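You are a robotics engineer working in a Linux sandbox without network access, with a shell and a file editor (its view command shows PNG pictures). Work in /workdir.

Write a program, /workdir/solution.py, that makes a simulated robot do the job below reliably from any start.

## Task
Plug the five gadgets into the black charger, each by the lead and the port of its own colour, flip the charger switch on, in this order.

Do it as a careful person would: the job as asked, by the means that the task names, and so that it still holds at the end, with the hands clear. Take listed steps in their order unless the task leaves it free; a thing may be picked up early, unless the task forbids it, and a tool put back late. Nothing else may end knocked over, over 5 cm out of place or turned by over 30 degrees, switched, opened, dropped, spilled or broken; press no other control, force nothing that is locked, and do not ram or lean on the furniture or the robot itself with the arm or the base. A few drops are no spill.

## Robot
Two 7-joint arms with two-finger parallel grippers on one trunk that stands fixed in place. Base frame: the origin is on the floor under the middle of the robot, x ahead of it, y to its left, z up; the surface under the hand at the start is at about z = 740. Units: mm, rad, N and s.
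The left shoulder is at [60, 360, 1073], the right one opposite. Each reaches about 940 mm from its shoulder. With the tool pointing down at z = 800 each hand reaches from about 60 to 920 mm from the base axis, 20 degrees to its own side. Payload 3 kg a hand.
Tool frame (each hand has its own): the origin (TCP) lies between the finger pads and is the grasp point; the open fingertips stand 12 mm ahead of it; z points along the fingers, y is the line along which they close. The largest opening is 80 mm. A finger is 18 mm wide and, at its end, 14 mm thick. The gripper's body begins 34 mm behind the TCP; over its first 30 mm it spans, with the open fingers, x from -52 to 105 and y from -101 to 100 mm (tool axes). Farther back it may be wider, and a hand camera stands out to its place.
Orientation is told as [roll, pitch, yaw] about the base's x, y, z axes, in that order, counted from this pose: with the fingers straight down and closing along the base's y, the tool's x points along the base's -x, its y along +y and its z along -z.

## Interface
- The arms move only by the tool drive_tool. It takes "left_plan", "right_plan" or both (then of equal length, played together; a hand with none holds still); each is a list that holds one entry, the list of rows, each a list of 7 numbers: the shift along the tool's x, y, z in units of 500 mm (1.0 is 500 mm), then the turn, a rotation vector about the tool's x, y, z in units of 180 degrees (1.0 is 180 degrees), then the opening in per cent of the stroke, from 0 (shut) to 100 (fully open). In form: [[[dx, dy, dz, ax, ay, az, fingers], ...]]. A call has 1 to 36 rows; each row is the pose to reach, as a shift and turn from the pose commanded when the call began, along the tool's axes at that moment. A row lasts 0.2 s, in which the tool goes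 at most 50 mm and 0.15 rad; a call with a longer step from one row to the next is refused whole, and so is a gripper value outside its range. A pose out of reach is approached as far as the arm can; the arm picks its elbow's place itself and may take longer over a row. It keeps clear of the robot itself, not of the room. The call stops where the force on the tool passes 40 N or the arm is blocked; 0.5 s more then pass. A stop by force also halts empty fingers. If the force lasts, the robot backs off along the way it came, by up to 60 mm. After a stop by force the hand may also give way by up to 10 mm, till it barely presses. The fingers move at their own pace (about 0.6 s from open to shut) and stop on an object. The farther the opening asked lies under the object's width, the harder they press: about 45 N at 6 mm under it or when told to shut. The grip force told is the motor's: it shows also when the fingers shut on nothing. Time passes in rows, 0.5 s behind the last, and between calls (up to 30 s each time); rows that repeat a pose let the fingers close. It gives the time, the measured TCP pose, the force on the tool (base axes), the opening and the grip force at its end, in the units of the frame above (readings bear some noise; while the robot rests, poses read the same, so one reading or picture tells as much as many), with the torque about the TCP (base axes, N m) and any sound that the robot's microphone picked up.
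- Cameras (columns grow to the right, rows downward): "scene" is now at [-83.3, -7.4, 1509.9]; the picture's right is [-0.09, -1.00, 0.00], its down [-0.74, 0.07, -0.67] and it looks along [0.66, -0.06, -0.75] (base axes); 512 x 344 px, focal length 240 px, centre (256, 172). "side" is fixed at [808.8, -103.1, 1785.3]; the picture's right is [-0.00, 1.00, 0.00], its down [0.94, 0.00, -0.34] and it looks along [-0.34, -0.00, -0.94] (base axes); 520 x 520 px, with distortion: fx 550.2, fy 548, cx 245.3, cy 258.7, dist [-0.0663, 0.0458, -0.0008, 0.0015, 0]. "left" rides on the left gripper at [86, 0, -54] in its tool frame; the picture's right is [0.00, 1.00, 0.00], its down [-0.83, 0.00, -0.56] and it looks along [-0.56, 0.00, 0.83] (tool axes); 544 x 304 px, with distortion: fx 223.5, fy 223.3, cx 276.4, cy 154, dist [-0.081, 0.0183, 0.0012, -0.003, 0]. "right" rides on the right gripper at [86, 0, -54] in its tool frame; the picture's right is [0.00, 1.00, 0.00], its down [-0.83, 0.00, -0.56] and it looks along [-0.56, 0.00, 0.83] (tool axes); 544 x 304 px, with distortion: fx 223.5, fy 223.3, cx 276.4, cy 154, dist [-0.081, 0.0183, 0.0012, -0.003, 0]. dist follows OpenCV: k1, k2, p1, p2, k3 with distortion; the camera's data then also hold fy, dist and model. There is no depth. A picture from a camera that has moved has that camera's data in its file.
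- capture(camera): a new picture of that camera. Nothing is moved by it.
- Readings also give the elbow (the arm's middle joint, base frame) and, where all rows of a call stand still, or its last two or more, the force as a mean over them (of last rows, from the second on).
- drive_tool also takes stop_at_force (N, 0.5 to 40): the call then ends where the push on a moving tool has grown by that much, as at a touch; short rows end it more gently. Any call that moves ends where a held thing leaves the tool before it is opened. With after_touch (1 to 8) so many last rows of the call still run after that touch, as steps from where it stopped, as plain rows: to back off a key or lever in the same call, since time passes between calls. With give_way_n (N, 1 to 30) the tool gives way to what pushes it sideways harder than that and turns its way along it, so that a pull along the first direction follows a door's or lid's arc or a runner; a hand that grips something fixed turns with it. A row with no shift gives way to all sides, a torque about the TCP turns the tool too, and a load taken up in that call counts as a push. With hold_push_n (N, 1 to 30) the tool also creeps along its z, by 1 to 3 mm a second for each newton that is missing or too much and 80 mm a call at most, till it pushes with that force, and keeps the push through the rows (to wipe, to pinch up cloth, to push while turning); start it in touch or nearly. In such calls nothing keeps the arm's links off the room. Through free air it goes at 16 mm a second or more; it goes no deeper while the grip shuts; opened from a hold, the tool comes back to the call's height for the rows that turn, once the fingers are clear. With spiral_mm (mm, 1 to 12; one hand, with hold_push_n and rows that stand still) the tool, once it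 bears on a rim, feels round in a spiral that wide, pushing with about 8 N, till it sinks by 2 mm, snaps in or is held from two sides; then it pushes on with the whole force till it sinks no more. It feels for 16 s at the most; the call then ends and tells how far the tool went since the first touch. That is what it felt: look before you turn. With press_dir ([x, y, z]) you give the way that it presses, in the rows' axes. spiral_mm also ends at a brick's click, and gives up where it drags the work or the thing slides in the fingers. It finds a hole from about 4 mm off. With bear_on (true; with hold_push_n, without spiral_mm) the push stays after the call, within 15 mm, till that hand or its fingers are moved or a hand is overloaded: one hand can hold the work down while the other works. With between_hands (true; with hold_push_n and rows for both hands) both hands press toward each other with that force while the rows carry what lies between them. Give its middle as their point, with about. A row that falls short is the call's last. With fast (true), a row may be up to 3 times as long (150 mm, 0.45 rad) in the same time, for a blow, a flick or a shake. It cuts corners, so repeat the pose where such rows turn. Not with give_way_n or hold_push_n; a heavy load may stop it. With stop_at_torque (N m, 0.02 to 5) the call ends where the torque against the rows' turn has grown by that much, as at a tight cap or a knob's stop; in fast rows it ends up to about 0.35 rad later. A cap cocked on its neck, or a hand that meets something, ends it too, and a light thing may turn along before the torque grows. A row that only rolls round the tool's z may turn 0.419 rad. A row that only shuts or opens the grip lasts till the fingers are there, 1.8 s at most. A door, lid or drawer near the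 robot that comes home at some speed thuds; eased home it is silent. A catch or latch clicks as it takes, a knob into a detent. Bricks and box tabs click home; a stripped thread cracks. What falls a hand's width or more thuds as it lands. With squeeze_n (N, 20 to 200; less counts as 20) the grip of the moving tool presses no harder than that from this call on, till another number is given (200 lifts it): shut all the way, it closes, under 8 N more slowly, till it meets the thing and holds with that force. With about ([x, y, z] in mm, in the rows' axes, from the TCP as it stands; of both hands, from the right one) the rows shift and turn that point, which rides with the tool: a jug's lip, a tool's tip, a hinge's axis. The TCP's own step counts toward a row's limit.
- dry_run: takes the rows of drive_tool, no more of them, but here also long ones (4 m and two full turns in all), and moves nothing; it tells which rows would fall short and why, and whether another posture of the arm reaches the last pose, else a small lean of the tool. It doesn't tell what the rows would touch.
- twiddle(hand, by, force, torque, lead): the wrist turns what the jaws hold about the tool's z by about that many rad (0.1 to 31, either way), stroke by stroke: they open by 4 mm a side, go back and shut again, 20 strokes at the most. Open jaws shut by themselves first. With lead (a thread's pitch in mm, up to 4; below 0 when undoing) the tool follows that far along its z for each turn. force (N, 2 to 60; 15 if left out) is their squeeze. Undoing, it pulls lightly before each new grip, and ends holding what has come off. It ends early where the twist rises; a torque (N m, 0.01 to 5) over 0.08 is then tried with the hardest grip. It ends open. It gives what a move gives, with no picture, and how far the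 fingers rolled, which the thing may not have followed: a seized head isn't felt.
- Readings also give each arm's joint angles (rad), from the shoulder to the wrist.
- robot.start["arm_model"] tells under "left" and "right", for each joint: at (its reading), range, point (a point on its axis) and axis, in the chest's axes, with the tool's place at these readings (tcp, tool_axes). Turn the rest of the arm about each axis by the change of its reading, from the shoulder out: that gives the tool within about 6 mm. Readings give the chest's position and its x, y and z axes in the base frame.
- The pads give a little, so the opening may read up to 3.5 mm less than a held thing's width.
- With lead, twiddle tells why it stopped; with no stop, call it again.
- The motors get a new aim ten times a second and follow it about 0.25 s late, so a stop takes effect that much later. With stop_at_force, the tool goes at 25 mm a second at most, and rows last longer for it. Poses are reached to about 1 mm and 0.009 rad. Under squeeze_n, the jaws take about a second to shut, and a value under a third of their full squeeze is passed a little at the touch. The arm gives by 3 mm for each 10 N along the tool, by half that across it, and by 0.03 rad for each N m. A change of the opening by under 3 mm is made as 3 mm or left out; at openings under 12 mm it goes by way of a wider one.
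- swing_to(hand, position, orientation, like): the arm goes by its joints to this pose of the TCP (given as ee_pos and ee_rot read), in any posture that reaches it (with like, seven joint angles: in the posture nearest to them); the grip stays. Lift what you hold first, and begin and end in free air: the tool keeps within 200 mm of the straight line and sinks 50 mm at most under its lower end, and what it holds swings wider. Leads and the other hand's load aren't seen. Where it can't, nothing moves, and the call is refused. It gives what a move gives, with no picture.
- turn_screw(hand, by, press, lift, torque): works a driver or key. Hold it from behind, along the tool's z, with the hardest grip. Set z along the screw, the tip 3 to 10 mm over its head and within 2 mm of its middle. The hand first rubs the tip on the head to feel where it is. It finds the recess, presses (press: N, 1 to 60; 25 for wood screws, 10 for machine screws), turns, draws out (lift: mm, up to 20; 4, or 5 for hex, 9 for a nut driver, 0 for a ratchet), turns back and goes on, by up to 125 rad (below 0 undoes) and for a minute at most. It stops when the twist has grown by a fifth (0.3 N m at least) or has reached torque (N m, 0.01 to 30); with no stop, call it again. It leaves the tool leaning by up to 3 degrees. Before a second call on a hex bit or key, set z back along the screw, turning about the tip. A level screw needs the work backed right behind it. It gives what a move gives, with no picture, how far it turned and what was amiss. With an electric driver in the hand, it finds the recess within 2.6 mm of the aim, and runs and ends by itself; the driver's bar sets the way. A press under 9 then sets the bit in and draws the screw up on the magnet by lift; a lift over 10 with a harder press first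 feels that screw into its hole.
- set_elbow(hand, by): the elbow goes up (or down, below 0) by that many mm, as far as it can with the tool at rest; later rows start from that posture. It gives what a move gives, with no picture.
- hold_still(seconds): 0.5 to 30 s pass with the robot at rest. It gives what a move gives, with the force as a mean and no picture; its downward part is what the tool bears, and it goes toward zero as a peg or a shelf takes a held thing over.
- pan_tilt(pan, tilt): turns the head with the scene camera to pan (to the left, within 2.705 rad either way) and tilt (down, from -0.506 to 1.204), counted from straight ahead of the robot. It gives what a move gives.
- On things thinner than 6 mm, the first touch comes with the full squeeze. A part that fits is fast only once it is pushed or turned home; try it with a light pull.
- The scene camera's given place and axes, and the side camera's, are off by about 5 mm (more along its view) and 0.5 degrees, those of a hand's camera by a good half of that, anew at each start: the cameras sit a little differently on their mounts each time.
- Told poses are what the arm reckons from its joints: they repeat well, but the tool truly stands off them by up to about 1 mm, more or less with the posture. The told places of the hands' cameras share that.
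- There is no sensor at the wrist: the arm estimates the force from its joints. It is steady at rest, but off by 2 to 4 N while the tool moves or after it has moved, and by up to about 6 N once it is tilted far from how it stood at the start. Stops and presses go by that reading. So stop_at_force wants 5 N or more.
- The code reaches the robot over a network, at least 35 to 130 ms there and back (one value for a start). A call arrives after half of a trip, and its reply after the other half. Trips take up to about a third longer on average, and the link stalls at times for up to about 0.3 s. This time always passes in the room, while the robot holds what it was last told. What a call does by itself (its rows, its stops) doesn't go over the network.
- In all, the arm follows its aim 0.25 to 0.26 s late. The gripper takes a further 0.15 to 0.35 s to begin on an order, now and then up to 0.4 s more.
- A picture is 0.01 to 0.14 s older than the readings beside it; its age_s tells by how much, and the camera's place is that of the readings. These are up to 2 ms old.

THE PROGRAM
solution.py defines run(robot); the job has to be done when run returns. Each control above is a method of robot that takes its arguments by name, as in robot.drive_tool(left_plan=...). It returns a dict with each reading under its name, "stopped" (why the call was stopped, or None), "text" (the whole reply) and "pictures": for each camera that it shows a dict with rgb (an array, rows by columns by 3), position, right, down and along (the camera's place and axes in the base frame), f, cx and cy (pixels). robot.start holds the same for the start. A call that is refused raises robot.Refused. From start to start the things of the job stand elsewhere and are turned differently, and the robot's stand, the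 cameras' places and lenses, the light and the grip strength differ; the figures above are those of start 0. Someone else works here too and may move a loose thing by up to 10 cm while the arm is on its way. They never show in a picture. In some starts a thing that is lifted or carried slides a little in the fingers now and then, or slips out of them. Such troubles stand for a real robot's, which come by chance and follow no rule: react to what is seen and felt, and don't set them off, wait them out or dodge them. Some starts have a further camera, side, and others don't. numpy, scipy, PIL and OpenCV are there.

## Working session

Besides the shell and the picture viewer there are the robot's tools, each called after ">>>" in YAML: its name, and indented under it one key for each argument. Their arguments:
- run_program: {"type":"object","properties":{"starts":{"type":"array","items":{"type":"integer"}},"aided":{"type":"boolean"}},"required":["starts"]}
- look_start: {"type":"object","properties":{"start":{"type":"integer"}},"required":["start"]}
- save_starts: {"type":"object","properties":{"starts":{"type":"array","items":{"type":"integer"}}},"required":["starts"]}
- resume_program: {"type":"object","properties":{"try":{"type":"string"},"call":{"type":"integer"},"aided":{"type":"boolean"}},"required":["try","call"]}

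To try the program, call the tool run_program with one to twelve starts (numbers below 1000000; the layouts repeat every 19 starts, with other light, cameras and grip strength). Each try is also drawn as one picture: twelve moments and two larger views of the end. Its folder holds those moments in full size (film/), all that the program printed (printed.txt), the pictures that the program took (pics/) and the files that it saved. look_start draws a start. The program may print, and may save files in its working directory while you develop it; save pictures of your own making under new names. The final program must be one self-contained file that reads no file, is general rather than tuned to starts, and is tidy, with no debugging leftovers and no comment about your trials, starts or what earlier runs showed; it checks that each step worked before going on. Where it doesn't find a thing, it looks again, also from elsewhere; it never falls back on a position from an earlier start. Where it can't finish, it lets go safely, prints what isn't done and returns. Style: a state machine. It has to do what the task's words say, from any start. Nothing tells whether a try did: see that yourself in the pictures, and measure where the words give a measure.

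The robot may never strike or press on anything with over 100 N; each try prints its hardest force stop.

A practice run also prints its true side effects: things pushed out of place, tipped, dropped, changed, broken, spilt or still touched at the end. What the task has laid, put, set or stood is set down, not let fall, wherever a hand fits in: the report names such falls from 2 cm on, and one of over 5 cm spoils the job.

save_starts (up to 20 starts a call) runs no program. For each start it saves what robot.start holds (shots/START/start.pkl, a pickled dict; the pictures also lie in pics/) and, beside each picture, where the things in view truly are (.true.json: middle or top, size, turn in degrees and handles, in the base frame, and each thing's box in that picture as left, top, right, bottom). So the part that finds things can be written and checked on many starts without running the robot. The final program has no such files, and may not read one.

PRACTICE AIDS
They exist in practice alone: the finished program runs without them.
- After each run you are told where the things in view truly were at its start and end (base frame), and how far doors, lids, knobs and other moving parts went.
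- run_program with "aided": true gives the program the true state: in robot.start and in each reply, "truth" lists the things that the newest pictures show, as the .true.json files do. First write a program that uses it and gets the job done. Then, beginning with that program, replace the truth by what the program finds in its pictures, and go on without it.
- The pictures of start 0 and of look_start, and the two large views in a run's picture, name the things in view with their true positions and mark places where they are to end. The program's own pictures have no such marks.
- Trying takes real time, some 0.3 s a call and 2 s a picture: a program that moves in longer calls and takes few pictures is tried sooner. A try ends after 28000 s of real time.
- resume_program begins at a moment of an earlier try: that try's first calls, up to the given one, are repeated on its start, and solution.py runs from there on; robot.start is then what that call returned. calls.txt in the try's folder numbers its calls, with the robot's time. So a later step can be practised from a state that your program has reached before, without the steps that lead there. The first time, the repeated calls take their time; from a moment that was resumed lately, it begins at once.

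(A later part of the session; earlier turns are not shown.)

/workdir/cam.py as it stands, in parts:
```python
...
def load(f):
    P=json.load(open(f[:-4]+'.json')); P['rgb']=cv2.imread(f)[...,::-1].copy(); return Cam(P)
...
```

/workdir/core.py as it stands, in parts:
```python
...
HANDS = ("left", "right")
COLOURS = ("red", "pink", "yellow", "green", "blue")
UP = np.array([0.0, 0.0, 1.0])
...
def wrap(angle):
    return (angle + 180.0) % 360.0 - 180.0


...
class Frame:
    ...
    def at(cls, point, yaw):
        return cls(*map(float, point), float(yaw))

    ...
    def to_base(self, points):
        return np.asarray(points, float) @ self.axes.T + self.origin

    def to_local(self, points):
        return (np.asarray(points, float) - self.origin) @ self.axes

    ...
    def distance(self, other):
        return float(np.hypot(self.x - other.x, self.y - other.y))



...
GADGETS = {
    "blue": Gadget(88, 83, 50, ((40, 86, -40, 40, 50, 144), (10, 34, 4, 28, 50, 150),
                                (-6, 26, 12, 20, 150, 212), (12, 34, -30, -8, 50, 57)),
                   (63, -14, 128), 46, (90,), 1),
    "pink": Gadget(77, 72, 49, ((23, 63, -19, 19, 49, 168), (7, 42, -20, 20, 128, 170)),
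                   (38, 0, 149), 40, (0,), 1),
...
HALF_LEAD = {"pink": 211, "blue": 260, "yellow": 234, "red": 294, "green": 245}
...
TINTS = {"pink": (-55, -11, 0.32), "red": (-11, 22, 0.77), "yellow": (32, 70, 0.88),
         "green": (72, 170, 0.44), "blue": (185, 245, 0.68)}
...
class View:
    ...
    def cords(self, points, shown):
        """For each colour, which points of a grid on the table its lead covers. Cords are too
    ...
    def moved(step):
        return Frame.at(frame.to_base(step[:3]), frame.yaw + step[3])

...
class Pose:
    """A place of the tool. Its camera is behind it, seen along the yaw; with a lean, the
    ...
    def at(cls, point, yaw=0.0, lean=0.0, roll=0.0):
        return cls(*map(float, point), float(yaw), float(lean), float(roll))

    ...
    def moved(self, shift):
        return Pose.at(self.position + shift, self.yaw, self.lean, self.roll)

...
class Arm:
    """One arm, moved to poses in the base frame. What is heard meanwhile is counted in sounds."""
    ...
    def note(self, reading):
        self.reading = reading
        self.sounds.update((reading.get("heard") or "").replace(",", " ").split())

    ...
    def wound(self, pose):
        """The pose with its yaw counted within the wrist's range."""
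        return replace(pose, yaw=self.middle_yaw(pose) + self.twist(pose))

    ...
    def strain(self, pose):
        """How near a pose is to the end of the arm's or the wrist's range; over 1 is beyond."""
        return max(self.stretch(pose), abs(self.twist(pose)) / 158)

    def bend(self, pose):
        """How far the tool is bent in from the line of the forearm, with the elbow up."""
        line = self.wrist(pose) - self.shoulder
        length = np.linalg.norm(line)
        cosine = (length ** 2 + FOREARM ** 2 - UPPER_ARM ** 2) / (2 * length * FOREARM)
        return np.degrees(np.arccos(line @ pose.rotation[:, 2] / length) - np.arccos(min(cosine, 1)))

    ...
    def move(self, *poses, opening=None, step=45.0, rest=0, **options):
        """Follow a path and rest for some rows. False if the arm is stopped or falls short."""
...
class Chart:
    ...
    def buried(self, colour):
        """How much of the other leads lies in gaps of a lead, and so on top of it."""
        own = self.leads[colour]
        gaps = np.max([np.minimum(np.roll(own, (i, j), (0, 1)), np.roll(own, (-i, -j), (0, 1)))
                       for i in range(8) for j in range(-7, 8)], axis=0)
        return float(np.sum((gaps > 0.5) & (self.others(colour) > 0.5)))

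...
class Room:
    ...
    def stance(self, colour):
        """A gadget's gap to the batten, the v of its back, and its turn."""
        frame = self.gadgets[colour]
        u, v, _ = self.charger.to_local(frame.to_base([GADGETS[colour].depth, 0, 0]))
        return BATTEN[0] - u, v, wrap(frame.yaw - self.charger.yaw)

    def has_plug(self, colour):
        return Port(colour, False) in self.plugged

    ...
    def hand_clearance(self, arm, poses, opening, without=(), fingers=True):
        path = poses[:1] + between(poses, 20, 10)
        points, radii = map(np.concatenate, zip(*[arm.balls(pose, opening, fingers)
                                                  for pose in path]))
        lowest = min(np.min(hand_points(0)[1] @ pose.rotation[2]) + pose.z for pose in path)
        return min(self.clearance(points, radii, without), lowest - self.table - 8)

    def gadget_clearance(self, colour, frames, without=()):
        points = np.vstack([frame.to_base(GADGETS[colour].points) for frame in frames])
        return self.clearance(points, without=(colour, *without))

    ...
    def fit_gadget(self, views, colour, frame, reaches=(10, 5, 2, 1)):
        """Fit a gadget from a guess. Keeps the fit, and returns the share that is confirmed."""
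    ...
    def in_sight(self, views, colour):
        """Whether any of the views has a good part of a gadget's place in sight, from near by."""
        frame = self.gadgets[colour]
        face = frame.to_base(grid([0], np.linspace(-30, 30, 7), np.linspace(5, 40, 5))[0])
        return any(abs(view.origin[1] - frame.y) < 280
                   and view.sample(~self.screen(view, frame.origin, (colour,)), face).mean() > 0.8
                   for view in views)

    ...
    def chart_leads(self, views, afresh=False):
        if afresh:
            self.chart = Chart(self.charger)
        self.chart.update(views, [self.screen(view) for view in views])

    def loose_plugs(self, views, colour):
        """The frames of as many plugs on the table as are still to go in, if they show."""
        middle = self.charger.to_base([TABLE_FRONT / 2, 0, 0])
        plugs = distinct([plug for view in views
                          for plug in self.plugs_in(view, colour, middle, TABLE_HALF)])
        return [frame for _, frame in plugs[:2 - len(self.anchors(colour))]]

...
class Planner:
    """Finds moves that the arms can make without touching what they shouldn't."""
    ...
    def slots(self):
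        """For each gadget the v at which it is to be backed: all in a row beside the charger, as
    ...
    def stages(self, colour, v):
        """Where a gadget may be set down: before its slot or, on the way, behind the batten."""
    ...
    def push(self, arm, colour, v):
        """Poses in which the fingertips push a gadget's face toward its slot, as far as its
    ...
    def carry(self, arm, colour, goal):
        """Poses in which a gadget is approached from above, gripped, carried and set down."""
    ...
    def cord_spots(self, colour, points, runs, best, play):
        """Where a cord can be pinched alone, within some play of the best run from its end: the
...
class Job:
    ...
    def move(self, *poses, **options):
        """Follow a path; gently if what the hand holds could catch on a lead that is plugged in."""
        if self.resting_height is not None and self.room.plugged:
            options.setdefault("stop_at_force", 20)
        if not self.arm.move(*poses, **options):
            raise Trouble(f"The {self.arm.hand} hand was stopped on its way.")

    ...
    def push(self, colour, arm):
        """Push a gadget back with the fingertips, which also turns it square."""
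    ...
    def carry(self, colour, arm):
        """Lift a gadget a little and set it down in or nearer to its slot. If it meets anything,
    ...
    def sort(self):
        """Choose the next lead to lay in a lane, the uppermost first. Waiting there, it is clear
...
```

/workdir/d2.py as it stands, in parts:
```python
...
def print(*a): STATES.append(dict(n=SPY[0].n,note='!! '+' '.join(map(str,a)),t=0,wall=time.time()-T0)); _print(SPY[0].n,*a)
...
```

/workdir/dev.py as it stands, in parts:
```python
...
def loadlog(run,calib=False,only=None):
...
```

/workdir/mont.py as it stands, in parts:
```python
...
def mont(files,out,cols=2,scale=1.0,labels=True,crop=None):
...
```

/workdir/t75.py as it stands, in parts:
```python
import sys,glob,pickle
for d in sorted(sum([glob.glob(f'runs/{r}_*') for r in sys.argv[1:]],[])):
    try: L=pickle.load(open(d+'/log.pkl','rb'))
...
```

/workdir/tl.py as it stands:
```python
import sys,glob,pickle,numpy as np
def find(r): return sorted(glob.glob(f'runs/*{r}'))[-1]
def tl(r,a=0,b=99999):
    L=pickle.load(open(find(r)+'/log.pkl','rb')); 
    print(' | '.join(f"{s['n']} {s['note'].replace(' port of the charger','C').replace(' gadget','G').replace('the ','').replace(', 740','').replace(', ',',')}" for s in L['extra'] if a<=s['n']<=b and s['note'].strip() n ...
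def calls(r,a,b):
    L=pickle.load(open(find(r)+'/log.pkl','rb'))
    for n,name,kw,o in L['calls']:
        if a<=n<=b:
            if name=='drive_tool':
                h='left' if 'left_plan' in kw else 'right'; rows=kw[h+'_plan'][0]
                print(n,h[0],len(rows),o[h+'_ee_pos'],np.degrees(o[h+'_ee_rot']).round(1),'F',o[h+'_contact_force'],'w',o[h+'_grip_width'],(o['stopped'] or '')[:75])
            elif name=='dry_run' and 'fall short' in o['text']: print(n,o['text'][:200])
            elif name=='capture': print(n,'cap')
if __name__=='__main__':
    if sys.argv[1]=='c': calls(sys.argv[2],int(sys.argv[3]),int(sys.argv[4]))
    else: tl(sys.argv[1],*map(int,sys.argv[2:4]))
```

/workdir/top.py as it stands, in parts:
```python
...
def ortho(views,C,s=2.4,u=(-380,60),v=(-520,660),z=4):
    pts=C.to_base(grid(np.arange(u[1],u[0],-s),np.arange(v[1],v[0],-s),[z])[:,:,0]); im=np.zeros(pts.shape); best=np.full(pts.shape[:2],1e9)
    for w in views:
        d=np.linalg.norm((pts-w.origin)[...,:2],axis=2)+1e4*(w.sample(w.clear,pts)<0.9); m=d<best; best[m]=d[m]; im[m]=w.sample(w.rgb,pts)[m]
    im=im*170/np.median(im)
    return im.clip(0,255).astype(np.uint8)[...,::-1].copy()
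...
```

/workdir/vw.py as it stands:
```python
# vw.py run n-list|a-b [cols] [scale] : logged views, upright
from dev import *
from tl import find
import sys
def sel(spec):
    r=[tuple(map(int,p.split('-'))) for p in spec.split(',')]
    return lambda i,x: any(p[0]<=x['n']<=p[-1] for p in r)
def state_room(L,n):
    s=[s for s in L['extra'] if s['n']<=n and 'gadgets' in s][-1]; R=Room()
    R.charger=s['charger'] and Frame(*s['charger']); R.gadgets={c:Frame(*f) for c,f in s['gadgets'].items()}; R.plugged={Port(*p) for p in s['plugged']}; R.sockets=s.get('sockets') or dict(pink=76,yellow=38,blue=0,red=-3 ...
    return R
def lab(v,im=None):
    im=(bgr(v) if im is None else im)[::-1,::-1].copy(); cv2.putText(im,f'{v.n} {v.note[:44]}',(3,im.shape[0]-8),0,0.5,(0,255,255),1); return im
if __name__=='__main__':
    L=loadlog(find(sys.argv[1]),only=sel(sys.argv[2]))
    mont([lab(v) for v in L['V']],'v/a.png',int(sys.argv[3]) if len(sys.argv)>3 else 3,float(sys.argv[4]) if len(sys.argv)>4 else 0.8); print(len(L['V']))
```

```bash
cd /workdir && cat > t76.py <<'E'
# t76.py run:n,n ... : top view of the overview before the state at call n, and why there was no hoist
from top import *
ims=[]
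for spec in sys.argv[1:]:
    r,ns=spec.split(':'); d=find(r)
    for n in map(int,ns.split(',')):
        L=loadlog(d,only=lambda i,x:n-9<=x['n']<=n and x['note'].startswith(('sort','choose')))
        vs=L['V'][-2:]; R=state_room(L,n); note=[s['note'] for s in L['extra'] if s['n']==n and s['note'].startswith(('shelve','fetch'))][0]; c=note.split()[1]
        R.chart_leads(vs,afresh=True); P=Planner(R,[]); plugs=R.loose_plugs(vs,c)
        im=ortho(vs,R.charger,s=1.8,v=(-420,660) if vs[0].hand=='left' else (-620,460)); half=HALF_LEAD[c]+13; txt=''
        if plugs:
            pts,runs=P.runs(c,[p.origin for p in plugs]); bend=pts[np.abs(runs-min(runs.max(initial=0),half))<50]
            txt=f"max {runs.max():.0f}/{half} ev {np.linalg.eigvalsh(np.cov(bend[:,:2].T))[0]**.5:.1f} spots {len(P.cord_spots(c,pts,runs,half,130))}"
        cv2.putText(im,f"{r[-4:]} {n} {note} {txt}",(3,im.shape[0]-6),0,0.5,(0,0,255),1); ims.append(im)
mont(ims,'v/a.png',3,1.0)
E
timeout 500 python t76.py 022_start1035:162 022_start1044:230,256,334 023_start1047:223 024_start1049:178,301,327 024_start1051:178,201,278,375 024_start1053:211,234,280,303 024_start1054:249,272 024_start1058:215 024_start1059:240,252
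```

```text
numpy/lib/_function_base_impl.py:571: RuntimeWarning: Mean of empty slice.
  avg = a.mean(axis, **keepdims_kw)
numpy/_core/_methods.py:136: RuntimeWarning: invalid value encountered in divide
  ret = um.true_divide(
/workdir/t76.py:13: RuntimeWarning: Degrees of freedom <= 0 for slice
  txt=f"max {runs.max():.0f}/{half} ev {np.linalg.eigvalsh(np.cov(bend[:,:2].T))[0]**.5:.1f} spots {len(P.cord_spots(c,pts,runs,half,130))}"
numpy/lib/_function_base_impl.py:2914: RuntimeWarning: divide by zero encountered in divide
  c *= np.true_divide(1, fact)
numpy/lib/_function_base_impl.py:2914: RuntimeWarning: invalid value encountered in multiply
  c *= np.true_divide(1, fact)
```

View /workdir/v/a.png

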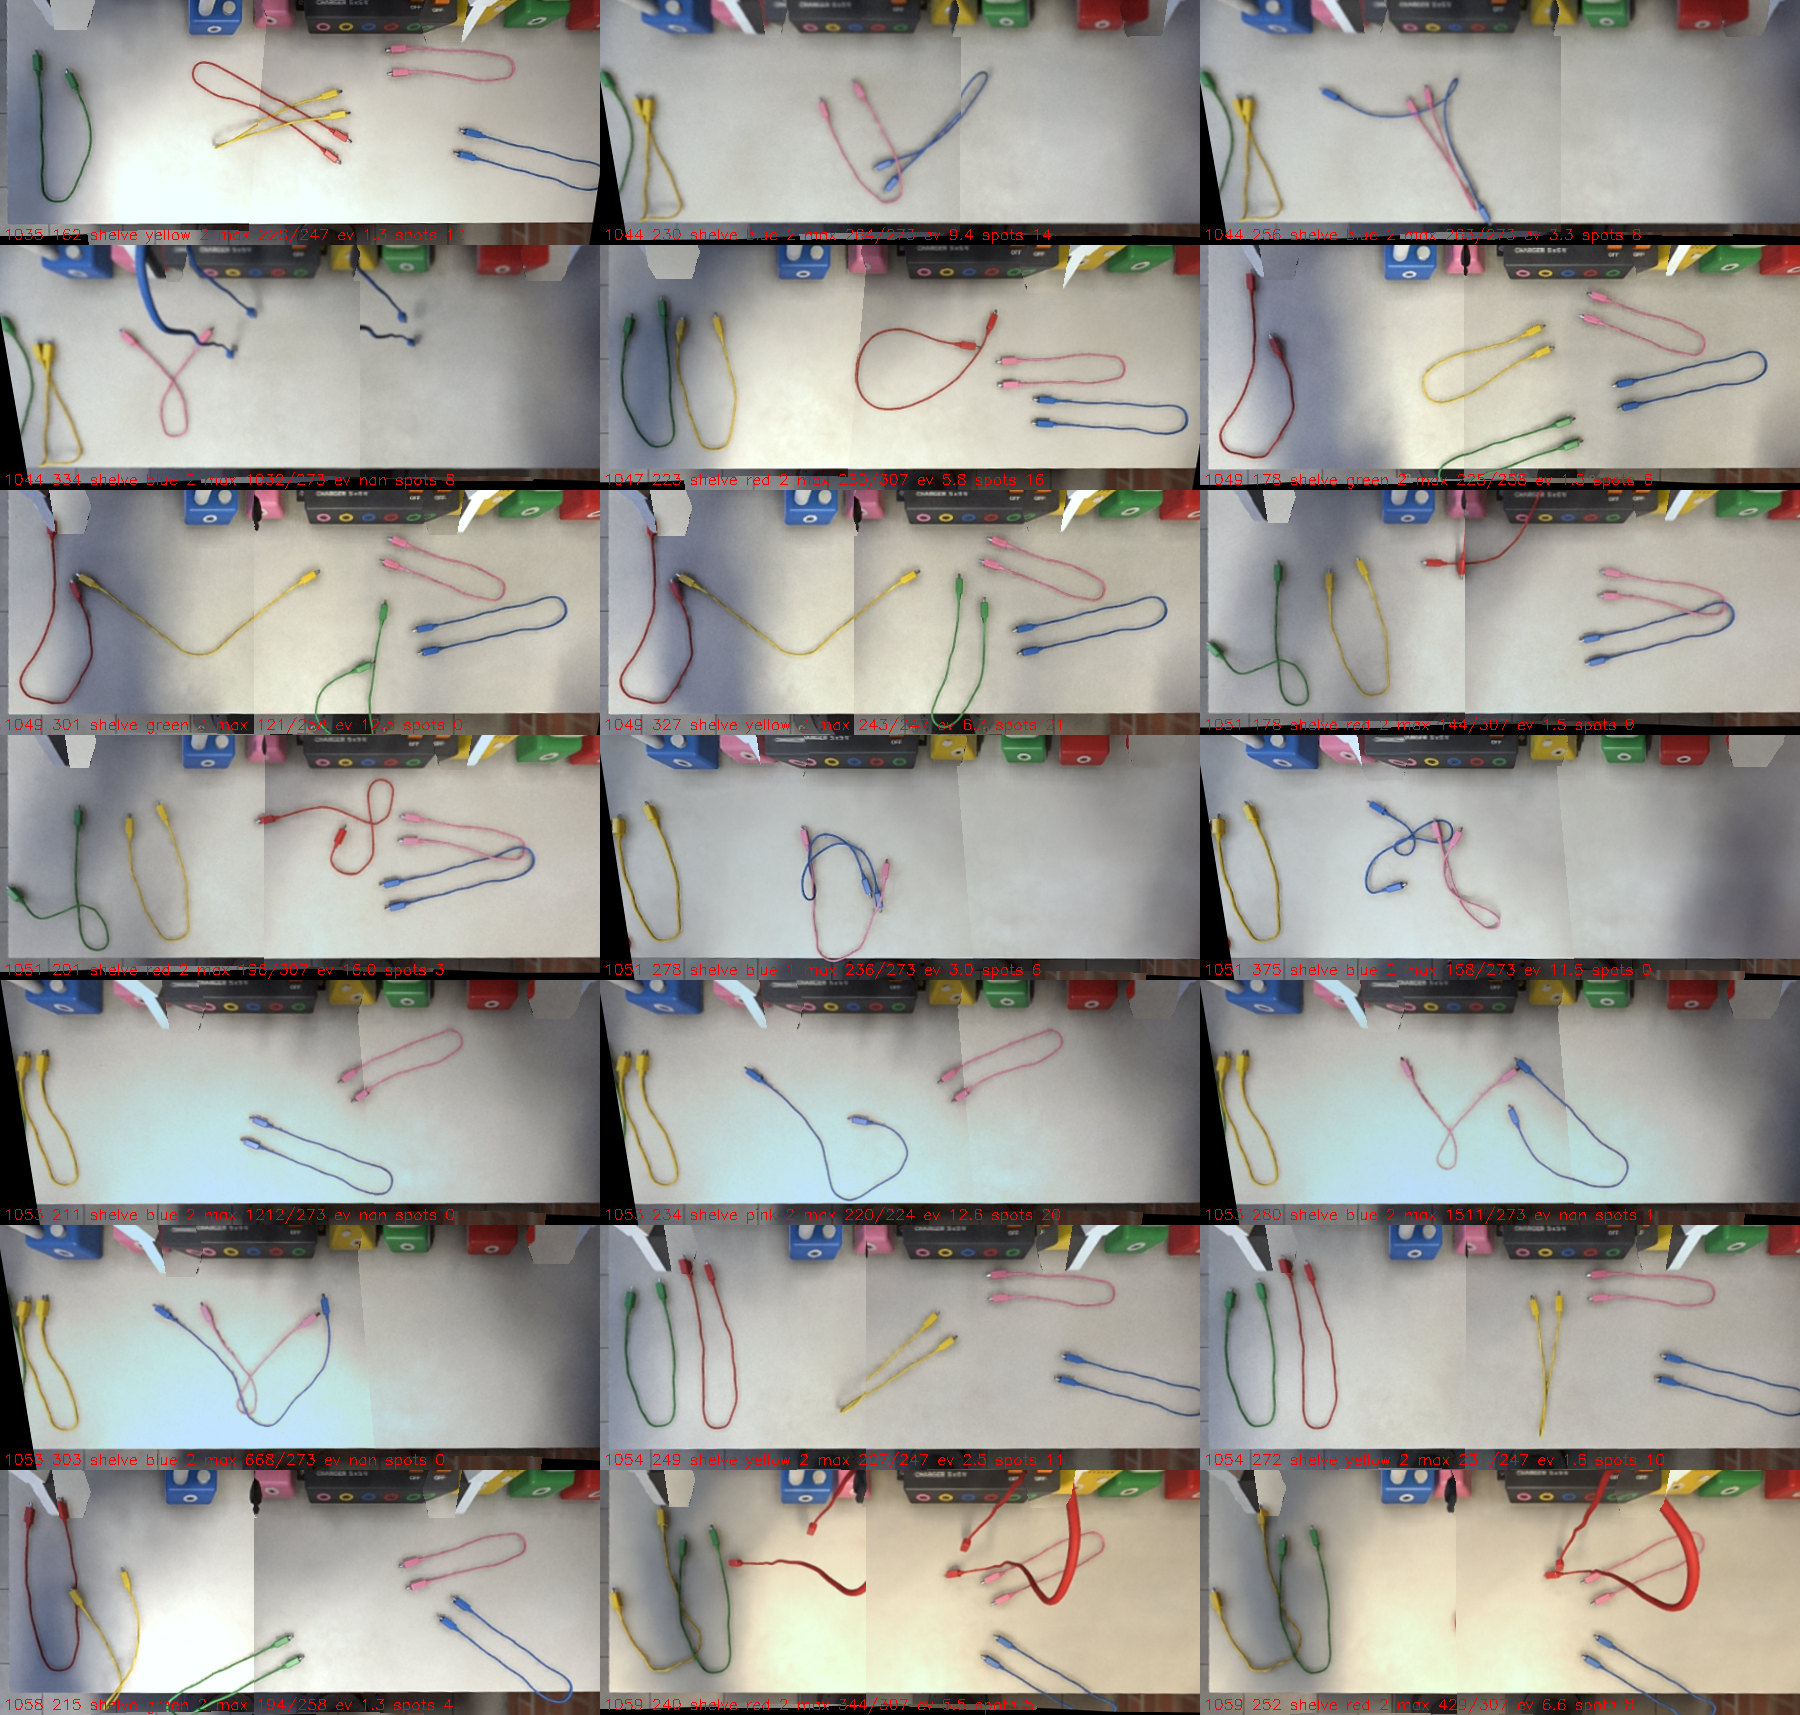

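```bash
cd /workdir && cat ins.py | head -30; python ins.py 024 2>&1 | tail -14 | cut -c1-260; python tl.py c 024_start1060 876 896
```

```text
# ins.py runs : depth/force course of each insertion
import sys,pickle,numpy as np
from tl import find
for run in sys.argv[1:]:
    L=pickle.load(open(find(run)+'/log.pkl','rb')); S=[s for s in L['extra'] if not s['note'].startswith('!!')]
    for k,s in enumerate(S):
        if not s['note'].startswith(('insert','reseat')): continue
        end=S[k+1]['n'] if k+1<len(S) else 1e9
        C=[(n,('left' if 'left_plan' in kw else 'right'),o) for n,name,kw,o in L['calls'] if s['n']<n<=end and name=='drive_tool']
        C=[('*'*('snap' in o['text']),o[h+'_ee_pos'],o[h+'_contact_force']) for n,h,o in C if o[h+'_ee_pos'][2]<790 and o[h+'_grip_width']<15]
        if len(C)<2: continue
        x0=C[0][1][0]+15
        w=s['note'].split()
        print(run[-3:].strip('rt'),s['n'],w[2]+('C' if 'charger' in s['note'] else 'G'),' '.join(f"{p[0]-x0:.1f}/{-f[0]:.0f}{n}" for n,p,f in C[2:]), 'side',np.round(max([c[2] for c in C],key=lambda f:-f[0])[1:]))
024 646 blueG -6.8/0 -4.8/5 -4.0/6 -3.6/8 -3.6/9 -2.2/13 0.4/10* 1.7/14 1.7/19 1.7/2 side [-0.  2.]
024 776 blueC -7.7/2 -6.7/6 -5.8/8 -5.4/9 -4.9/9 -4.7/13 -3.8/16 -3.6/18 -0.4/15* 0.5/21 0.5/23 0.4/2 side [5. 8.]
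024 821 pinkG -7.2/4 -5.6/7 -4.2/9 -3.4/9 -1.9/9 -1.4/9* -0.7/9 0.3/11 0.3/14 0.3/5 side [-6.  1.]
024 865 pinkC -8.5/5 -7.8/8 -7.8/8 -6.3/12 -5.8/15 -5.8/16 -5.0/20 -1.5/15* -1.0/22 -1.0/24 -1.0/3 side [-7.  4.]
024 992 yellowC -7.6/3 -6.4/6 -5.9/8 -5.5/9 -5.0/11 -5.0/11 -2.1/10* -0.5/15 -0.4/18 -0.5/3 side [5. 8.]
024 1032 yellowG -7.3/0 -5.5/3 -4.3/5 -3.8/7 -3.6/7 -0.3/6* 1.1/11 1.1/17 1.1/3 side [5. 5.]
024 1072 greenC -7.5/2 -5.7/8 -5.0/9 -4.8/11 -3.9/16 -3.4/18 -3.4/18 0.8/13* 1.2/24 1.2/27 1.0/3 side [ 6. 10.]
024 1138 greenG -8.6/7 -7.5/11 -7.1/13 -7.1/13 -4.4/12 -2.9/16* -2.9/21 -2.9/4 side [-2.  3.]
024 1180 redC -6.7/3 -5.5/7 -4.5/10 -4.3/12 -2.2/13 -0.3/13* 0.4/14 0.4/16 0.4/2 side [3. 8.]
024 1395 redG -7.8/1 -5.5/4 -4.0/8 -3.0/10 -1.6/8 -0.6/9* -0.1/9 0.8/9 1.0/9 1.0/4 side [-2.  2.]
876 cap
877 l 4 [573.1, -39.4, 780.4] [ -0.5 -23.9   0. ] F [-6.1, -0.5, 10.4] w 11.0 
878 l 4 [575.8, -38.6, 780.4] [  0.  -23.9   0.2] F [-17.7, 1.5, 17.2] w 11.0 
879 l 2 [576.0, -38.5, 780.5] [ -0.1 -24.    0.1] F [-14.4, -0.9, 16.1] w 11.0 
880 l 3 [576.3, -38.7, 780.8] [  0.  -23.7   0.2] F [-22.4, 2.6, 17.8] w 11.0 
881 l 3 [577.3, -39.2, 781.3] [  0.  -23.6   0.2] F [-25.5, 2.3, 18.5] w 11.0 
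882 l 2 [577.7, -39.2, 781.6] [  0.  -23.6   0.2] F [-27.3, 1.7, 20.0] w 11.0 
883 l 2 [578.1, -39.1, 781.9] [  0.  -23.6   0.2] F [-26.9, 1.5, 20.1] w 11.0 
884 l 2 [578.5, -39.2, 782.2] [  0.  -23.6   0.2] F [-26.7, 1.5, 20.0] w 11.0 
885 l 2 [578.8, -39.3, 782.5] [  0.  -23.7   0.2] F [-27.9, 1.7, 21.6] w 11.0 
886 l 2 [579.4, -39.4, 782.6] [  0.  -23.5   0.2] F [-32.6, 2.4, 22.8] w 11.0 
887 l 2 [579.8, -39.5, 782.9] [  0.  -23.6   0.2] F [-31.6, 1.9, 23.3] w 11.0 
888 l 2 [580.5, -39.6, 783.4] [  0.  -23.5   0.2] F [-32.7, 2.3, 22.8] w 11.0 
889 l 2 [581.7, -39.0, 783.4] [  0.  -23.7   0.4] F [-1.0, 2.0, 6.1] w 11.0 stopped in row 2 (left hand): the force on the tool passed its limit at 42 
890 l 7 [589.4, -37.9, 776.6] [  0.  -23.5  -0.1] F [-8.3, 1.5, 4.3] w 11.0 
891 l 5 [591.6, -37.8, 776.8] [  0.1 -23.   -0.2] F [-24.3, 6.9, 9.4] w 11.0 
892 l 3 [591.7, -37.8, 776.9] [  0.2 -22.9  -0.3] F [-30.0, 8.6, 10.5] w 11.0 
893 l 5 [591.5, -37.8, 776.6] [  0.  -23.5  -0.1] F [-4.7, 2.8, 5.0] w 11.0 
894 l 6 [591.5, -37.7, 776.6] [ -0.1 -23.7  -0.1] F [0.9, 0.1, 1.9] w 24.1 
895 l 3 [574.0, -38.3, 818.0] [ -0.1 -23.7  -0.1] F [1.3, -0.5, 3.6] w 24.1 
```

```bash
cd /workdir && cat > t77.py <<'E'
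from top import *
import core
ims=[]
for spec in sys.argv[1:]:
    r,ns=spec.split(':'); d=find(r)
    for n in map(int,ns.split(',')):
        L=loadlog(d,only=lambda i,x:n-9<=x['n']<=n and x['note'].startswith(('sort','choose')))
        vs=L['V'][-2:]; R=state_room(L,n)
        ims.append(ortho(vs,R.charger,s=1.5,u=(-333,0),v=(-400,400)))
        for hi in (245,275):
            core.TINTS['blue']=(185,hi,0.68); R.chart_leads(vs,afresh=True); im=np.zeros(R.chart.cords.shape+(3,))
            for c,k in dict(red=(0,0,255),pink=(255,0,255),yellow=(0,255,255),green=(0,255,0),blue=(255,120,0)).items(): im+=R.chart.leads[c][...,None]*k
            ims.append(im.clip(0,255).astype(np.uint8)[::-1,::-1][:,161:695].copy())
mont(ims,'v/a.png',3,1.0)
E
timeout 300 python t77.py 024_start1053:211,280,303
```

```text
(no output)
```

View /workdir/v/a.png

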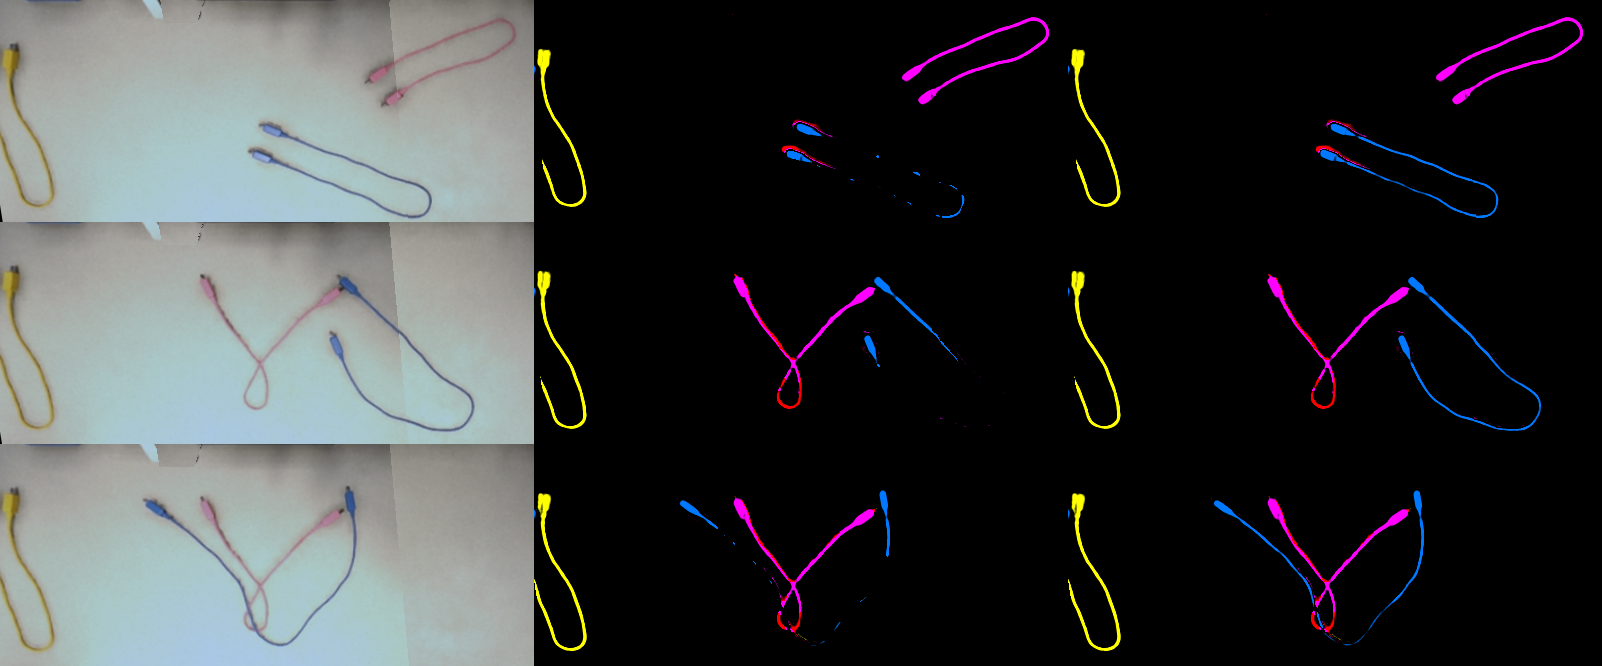

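```bash
cd /workdir && cat > t78.py <<'E'
from vw import *
class Rb:
    def __init__(s,L): s.start=dict(L['start'],pictures=L['pics'])
def planner(d,n):
    L=loadlog(d,only=lambda i,x:False); R=state_room(L,n); arms=[Arm(Rb(L),h,Counter()) for h in HANDS]
    R.backed=dict(R.gadgets); return L,R,Planner(R,arms)
if __name__=='__main__':
    L,R,P=planner(find('024_start1051'),691)
    print(R.charger); 
    for c,f in R.gadgets.items(): print(c,R.charger.to_local(f.origin),round(f.yaw),np.round(R.stance(c)))
    sl=P.slots(); print(sl)
    for arm in P.arms:
        print(arm.hand,P.push(arm,'pink',sl['pink']),[bool(P.carry(arm,'pink',g)) for g in P.stages('pink',sl['pink'])])
        g=GADGETS['pink']; start=R.gadgets['pink']; goal=P.stages('pink',sl['pink'])[0]
        for lean,flip in itertools.product((0,12,-12,24),(0,180)):
            grip=arm.wound(Pose.at(start.to_base(g.hold),start.yaw+flip,lean)); end=Pose.at(goal.to_base(g.hold),grip.yaw+goal.yaw-start.yaw,lean)
            print(lean,flip,round(arm.strain(grip),2),round(arm.strain(end),2),round(R.hand_clearance(arm,[grip.moved(45*UP),grip],80),1),round(R.hand_clearance(arm,[end.moved(45*UP),end],80,('pink',)),1), R.gadget_clearance('pink',[start]), R.gadget_clearance('pink',[goal]))
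E
python t78.py; python vw.py 024_start1051 625-690 4 0.7
```

```text
Frame(x=762.7711113079739, y=49.27853070768218, z=740.0, yaw=0.02641024205612422)
red [   6.18 -405.05    0.  ] 0 [   3. -405.    0.]
pink [-38.78 111.45   0.  ] 56 [ 82. 175.  56.]
yellow [  15.78 -174.2     0.  ] 0 [   1. -175.   -0.]
green [  11.46 -304.43    0.  ] 0 [   1. -305.   -0.]
blue [ -2.01 290.38   0.  ] 1 [  1. 291.   1.]
{'pink': np.float64(214.23520315406643), 'blue': np.float64(323.7352031540664), 'yellow': np.float64(-174.63115799605512), 'green': np.float64(-304.65765333684624), 'red': np.float64(-404.7445127147809)}
left None [False, False]
0 0 0.86 0.92 13.0 -5.0 2.8561484166073825 -1.310707831323107
0 180 0.86 0.92 13.0 -5.0 2.8561484166073825 -1.310707831323107
12 0 0.84 0.87 7.9 -2.9 2.8561484166073825 -1.310707831323107
12 180 0.89 0.99 10.2 -6.7 2.8561484166073825 -1.310707831323107
-12 0 0.89 0.99 10.2 -6.7 2.8561484166073825 -1.310707831323107
-12 180 0.84 0.87 7.9 -2.9 2.8561484166073825 -1.310707831323107
24 0 0.83 0.82 2.5 -1.0 2.8561484166073825 -1.310707831323107
24 180 0.91 1.05 7.8 -5.9 2.8561484166073825 -1.310707831323107
right None [False, False]
0 0 1.11 1.23 13.0 -5.0 2.8561484166073825 -1.310707831323107
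0 180 1.11 1.23 13.0 -5.0 2.8561484166073825 -1.310707831323107
12 0 1.05 1.19 7.9 -2.9 2.8561484166073825 -1.310707831323107
12 180 1.17 1.28 10.2 -6.7 2.8561484166073825 -1.310707831323107
-12 0 1.17 1.28 10.2 -6.7 2.8561484166073825 -1.310707831323107
-12 180 1.05 1.19 7.9 -2.9 2.8561484166073825 -1.310707831323107
24 0 1.0 1.15 2.5 -1.0 2.8561484166073825 -1.310707831323107
24 180 1.23 1.33 7.8 -5.9 2.8561484166073825 -1.310707831323107
13
```

View /workdir/v/a.png

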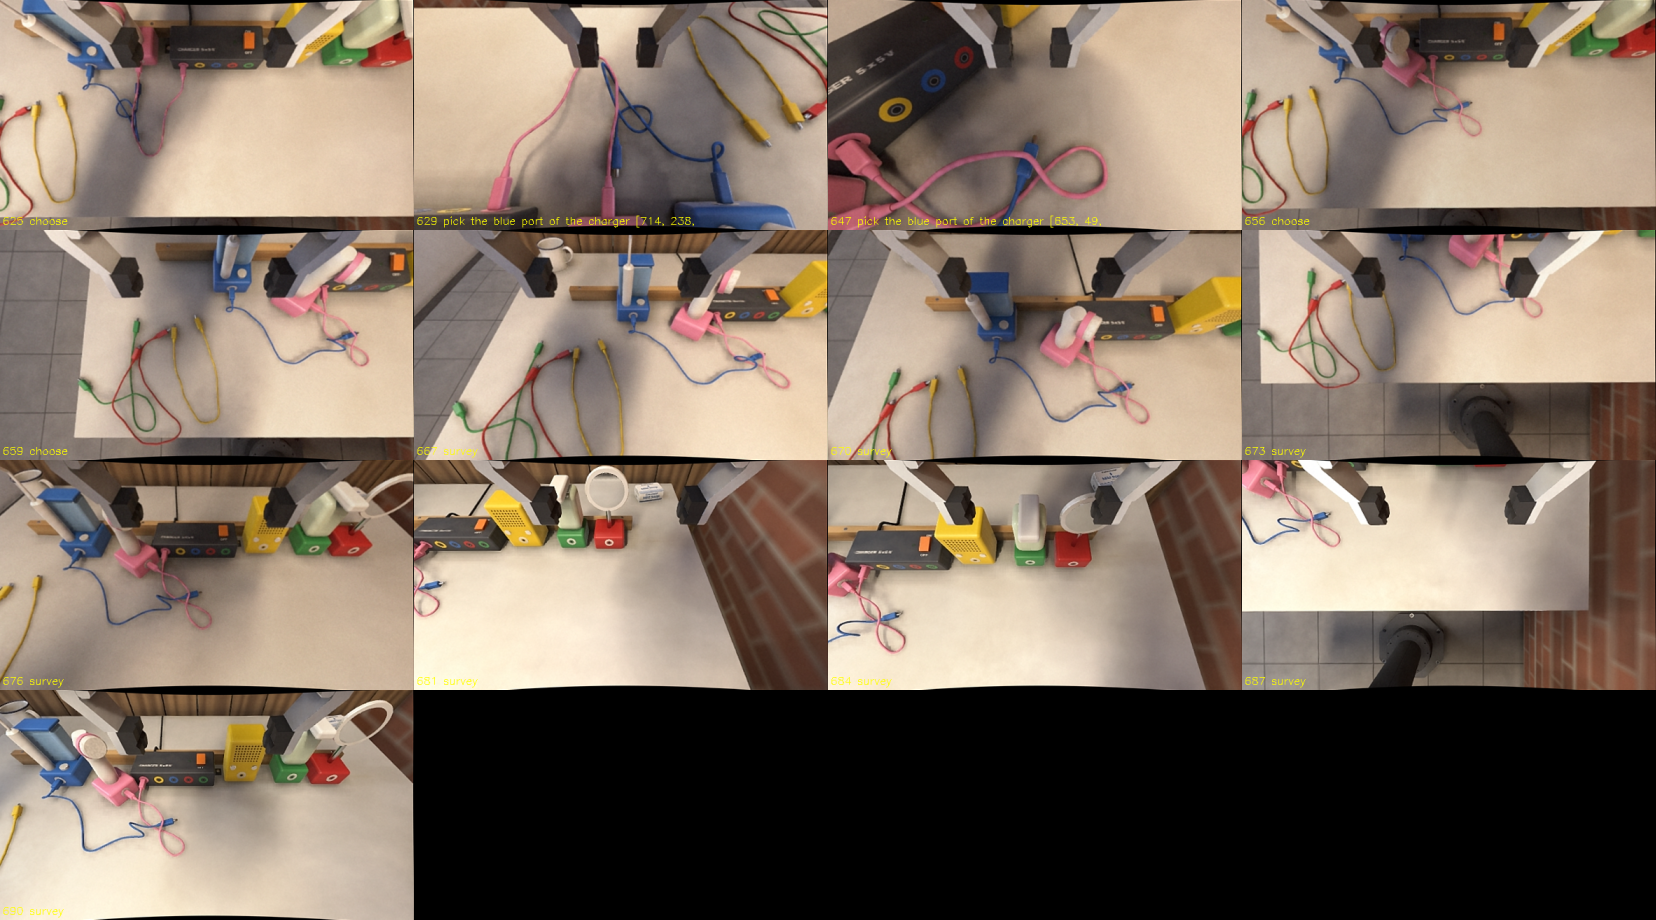

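```bash
cd /workdir && python tl.py c 024_start1051 257 272; cat > x1.py <<'E'

def run(robot):
    import pickle
    robot.pan_tilt(pan=-0.2, tilt=0.8)
    ims = []
    def snap():
        ims.append(robot.capture(camera="right")["pictures"]["right"]["rgb"][::-1, ::-1, ::-1].copy())
        ims.append(cv2.resize(robot.capture(camera="scene")["pictures"]["scene"]["rgb"][70:222, 120:392, ::-1], (544, 304)))
    snap()
    robot.start["pictures"] = robot.capture(camera="right")["pictures"]
    arm = Arm(robot, "right", Counter()); arm.opening = 0
    for p in PATH:
        arm.move(Pose(*p), step=22); snap()
    cv2.imwrite("x.png", np.vstack([np.hstack(ims[k:k + 4]) for k in range(0, len(ims) - 3, 4)]))
E
python vw.py 024_start1051 257-262 2 1.3
```

```text
258 r 16 [658.4, -149.3, 819.8] [-0.3  5.1 75.1] F [-2.2, -1.1, 0.3] w 23.7 
259 cap
262 r 5 [647.1, -193.9, 802.2] [ 0.   0.  75.2] F [-1.4, -1.0, 0.5] w 23.7 
263 r 3 [647.6, -193.9, 767.0] [ 0.   0.  75.2] F [-1.1, 0.5, -0.5] w 23.7 
264 r 14 [647.8, -194.3, 752.2] [ 0.   0.  75.1] F [-3.0, -1.2, 2.9] w 23.7 
265 r 1 [647.8, -194.2, 752.2] [ 0.   0.  75.1] F [-2.1, -0.4, -0.5] w 23.5 
266 r 6 [647.8, -194.2, 752.2] [ 0.   0.  74.6] F [-2.5, -0.8, -1.0] w 1.6 
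267 r 22 [653.6, -22.1, 1087.3] [ 0.   0.1 46.9] F [-1.5, 1.0, -1.3] w 1.6 
268 r 20 [654.6, 79.9, 1087.8] [ -0.1   0.1 -64.8] F [-0.8, 0.4, -1.0] w 1.6 
269 r 22 [478.8, -1.4, 852.8] [ -0.1   0.1 -65.3] F [-1.0, 0.7, -1.1] w 1.6 
270 r 6 [463.3, -9.1, 767.6] [ -0.1   0.2 -65.3] F [-0.8, 0.7, 0.3] w 1.6 
271 r 6 [463.3, -9.0, 767.7] [ -0.1   0.1 -65.2] F [-0.2, 0.4, 0.1] w 80.0 
272 r 3 [463.0, -9.3, 812.3] [ -0.1   0.2 -65.3] F [-0.6, 0.0, -0.1] w 80.0 
1
```

View /workdir/v/a.png

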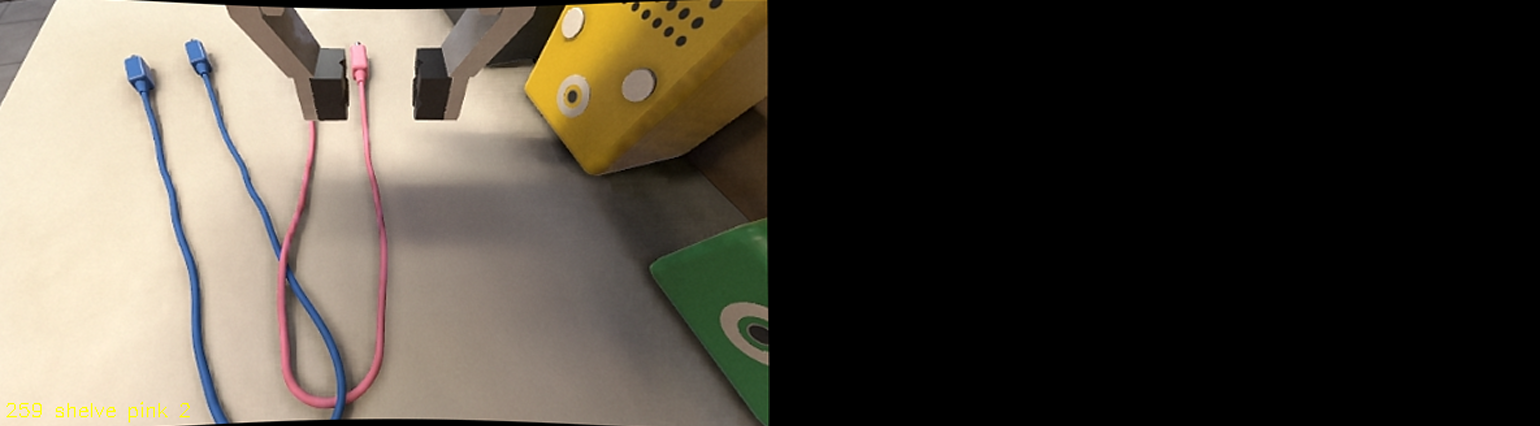

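```bash
cd /workdir && cat > t79.py <<'E'
from top import *
ims={}
for d in sorted(sum([glob.glob(f'runs/{r}_*') for r in ('024','023','022','021')],[]),reverse=True):
    k=int(d.split('start')[1])%19
    if k in ims: continue
    try: L=pickle.load(open(d+'/log.pkl','rb'))
    except Exception: continue
    st=[s['n'] for s in L['extra'] if s['note'].startswith('sort')]; n=st[0]; del L
    L=loadlog(d,only=lambda i,x:n<x['n']<n+16 and x['note'].startswith('sort'))
    vs=L['V'][:2]; R=state_room(L,n); R.chart_leads(vs,afresh=True)
    im=ortho(vs,R.charger,s=2.0,u=(-380,20),v=(-380,400))
    cv2.putText(im,f"{k} {d[-4:]} "+' '.join(f"{c[0]}{R.chart.buried(c):.0f}" for c in COLOURS),(3,im.shape[0]-6),0,0.5,(0,0,255),1); ims[k]=im
mont([ims[k] for k in sorted(ims)],'v/a.png',5,1.0)
E
timeout 550 python t79.py
```

```text
(no output)
```

View /workdir/v/a.png

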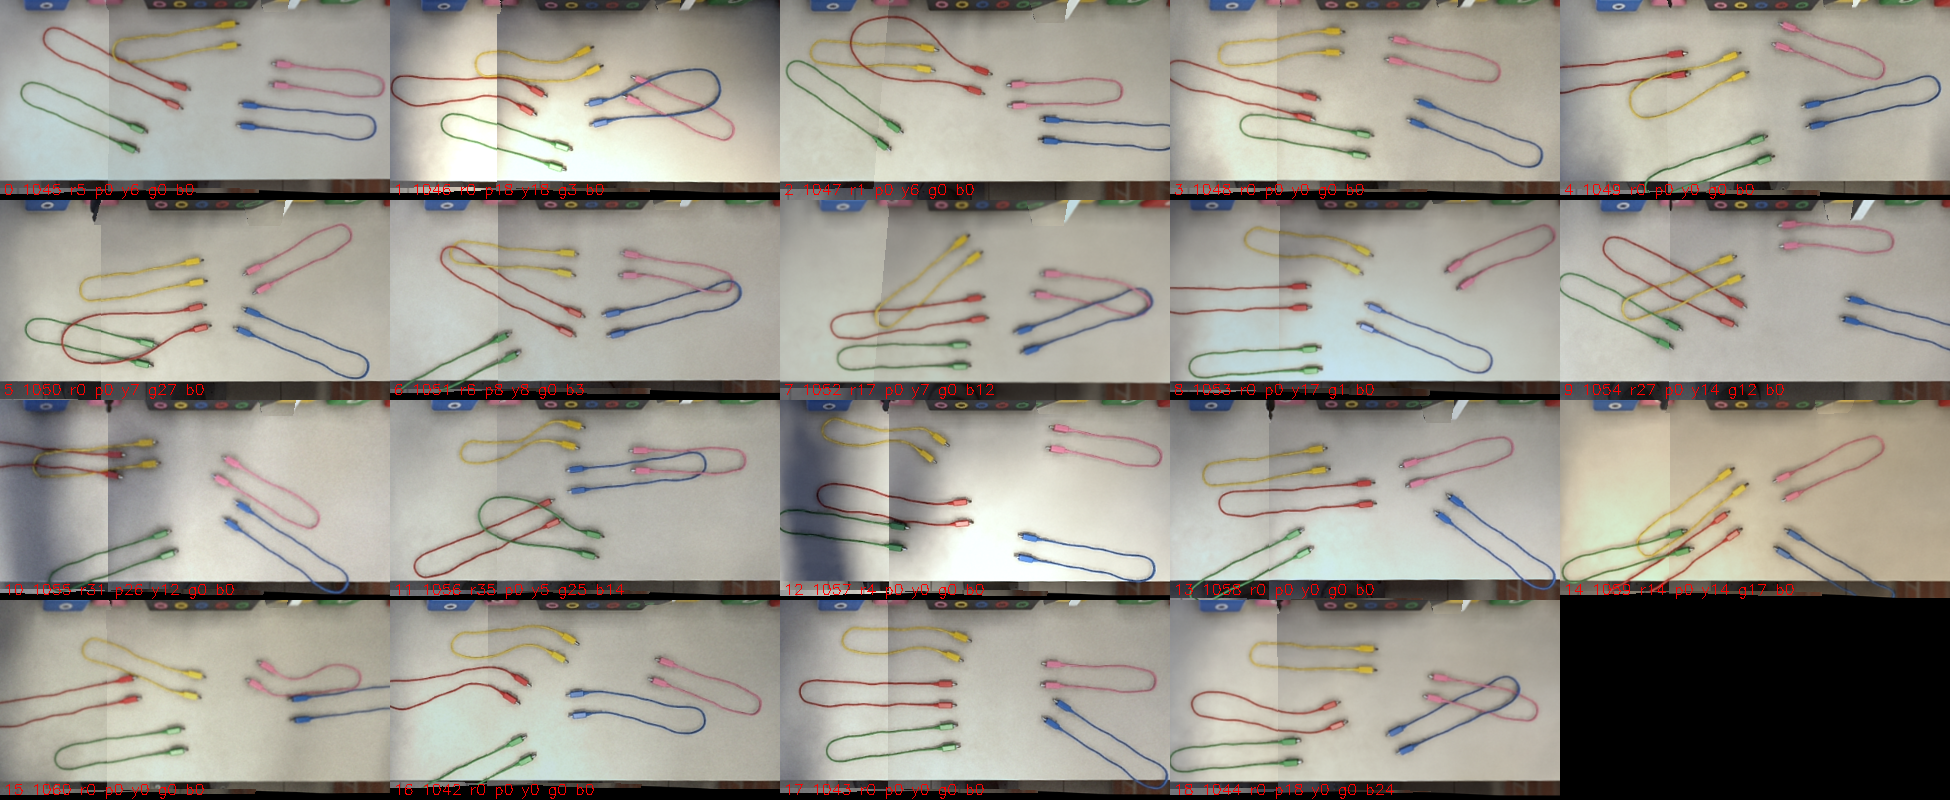

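```bash
cd /workdir && cat > t80.py <<'E'
from vw import *
res=[]
for d in sorted(sum([glob.glob(f'runs/{r}_*') for r in sys.argv[1:]],[])):
    try: L=loadlog(d,only=lambda i,x:x['note'].startswith('choose'))
    except Exception: continue
    V=L['V']
    for a,b in zip(V[::2],V[1::2]):
        R=state_room(L,a.n)
        for c in COLOURS:
            if R.has_plug(c) and R.in_sight([a,b],c):
                k=R.gadgets[c]; conf=R.fit_gadget([a,b],c,k,(8,4,2)); f=R.gadgets[c]; R.gadgets[c]=k
                res.append((round(conf,2),d[-4:],a.n,c,round(f.distance(k),1),round(abs(wrap(f.yaw-k.yaw)),1)))
res.sort(); print(len(res)); print(res[:22]); print([r for r in res if r[0]>=0.5 and (r[4]>6 or r[5]>5)][:20])
E
timeout 570 python t80.py 024 023 | sed 's/np.float64//g'
```

```text
289
[(0.36, '1060', 904, 'pink', 0.1, 2.4), (0.42, '1060', 855, 'pink', 1.4, 3.7), (0.52, '1060', 980, 'pink', 2.0, 0.9), (0.63, '1051', 780, 'pink', 2.0, 1.0), (0.63, '1060', 1032, 'green', 1.3, 2.4), (0.65, '1047', 564, 'blue', 1.9, 5.1), (0.68, '1038', 678, 'blue', 5.4, 0.6), (0.68, '1047', 564, 'pink', 2.1, 1.5), (0.69, '1051', 750, 'pink', 2.3, 0.2), (0.7, '1051', 802, 'pink', 2.9, 0.2), (0.71, '1046', 801, 'blue', 0.3, 2.3), (0.71, '1050', 776, 'green', 1.7, 2.8), (0.73, '1046', 687, 'blue', 0.2, 2.6), (0.73, '1051', 1498, 'pink', 1.4, 1.0), (0.73, '1060', 972, 'green', 1.6, 1.8), (0.74, '1046', 595, 'blue', 0.2, 3.0), (0.74, '1046', 951, 'blue', 1.0, 3.2), (0.74, '1051', 909, 'pink', 1.4, 0.8), (0.74, '1053', 719, 'blue', 2.8, 3.6), (0.74, '1053', 849, 'blue', 0.7, 1.9), (0.74, '1055', 640, 'blue', 2.1, 0.6), (0.74, '1055', 766, 'blue', 2.3, 1.1)]
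[(0.65, '1047', 564, 'blue', 1.9, 5.1)]
```

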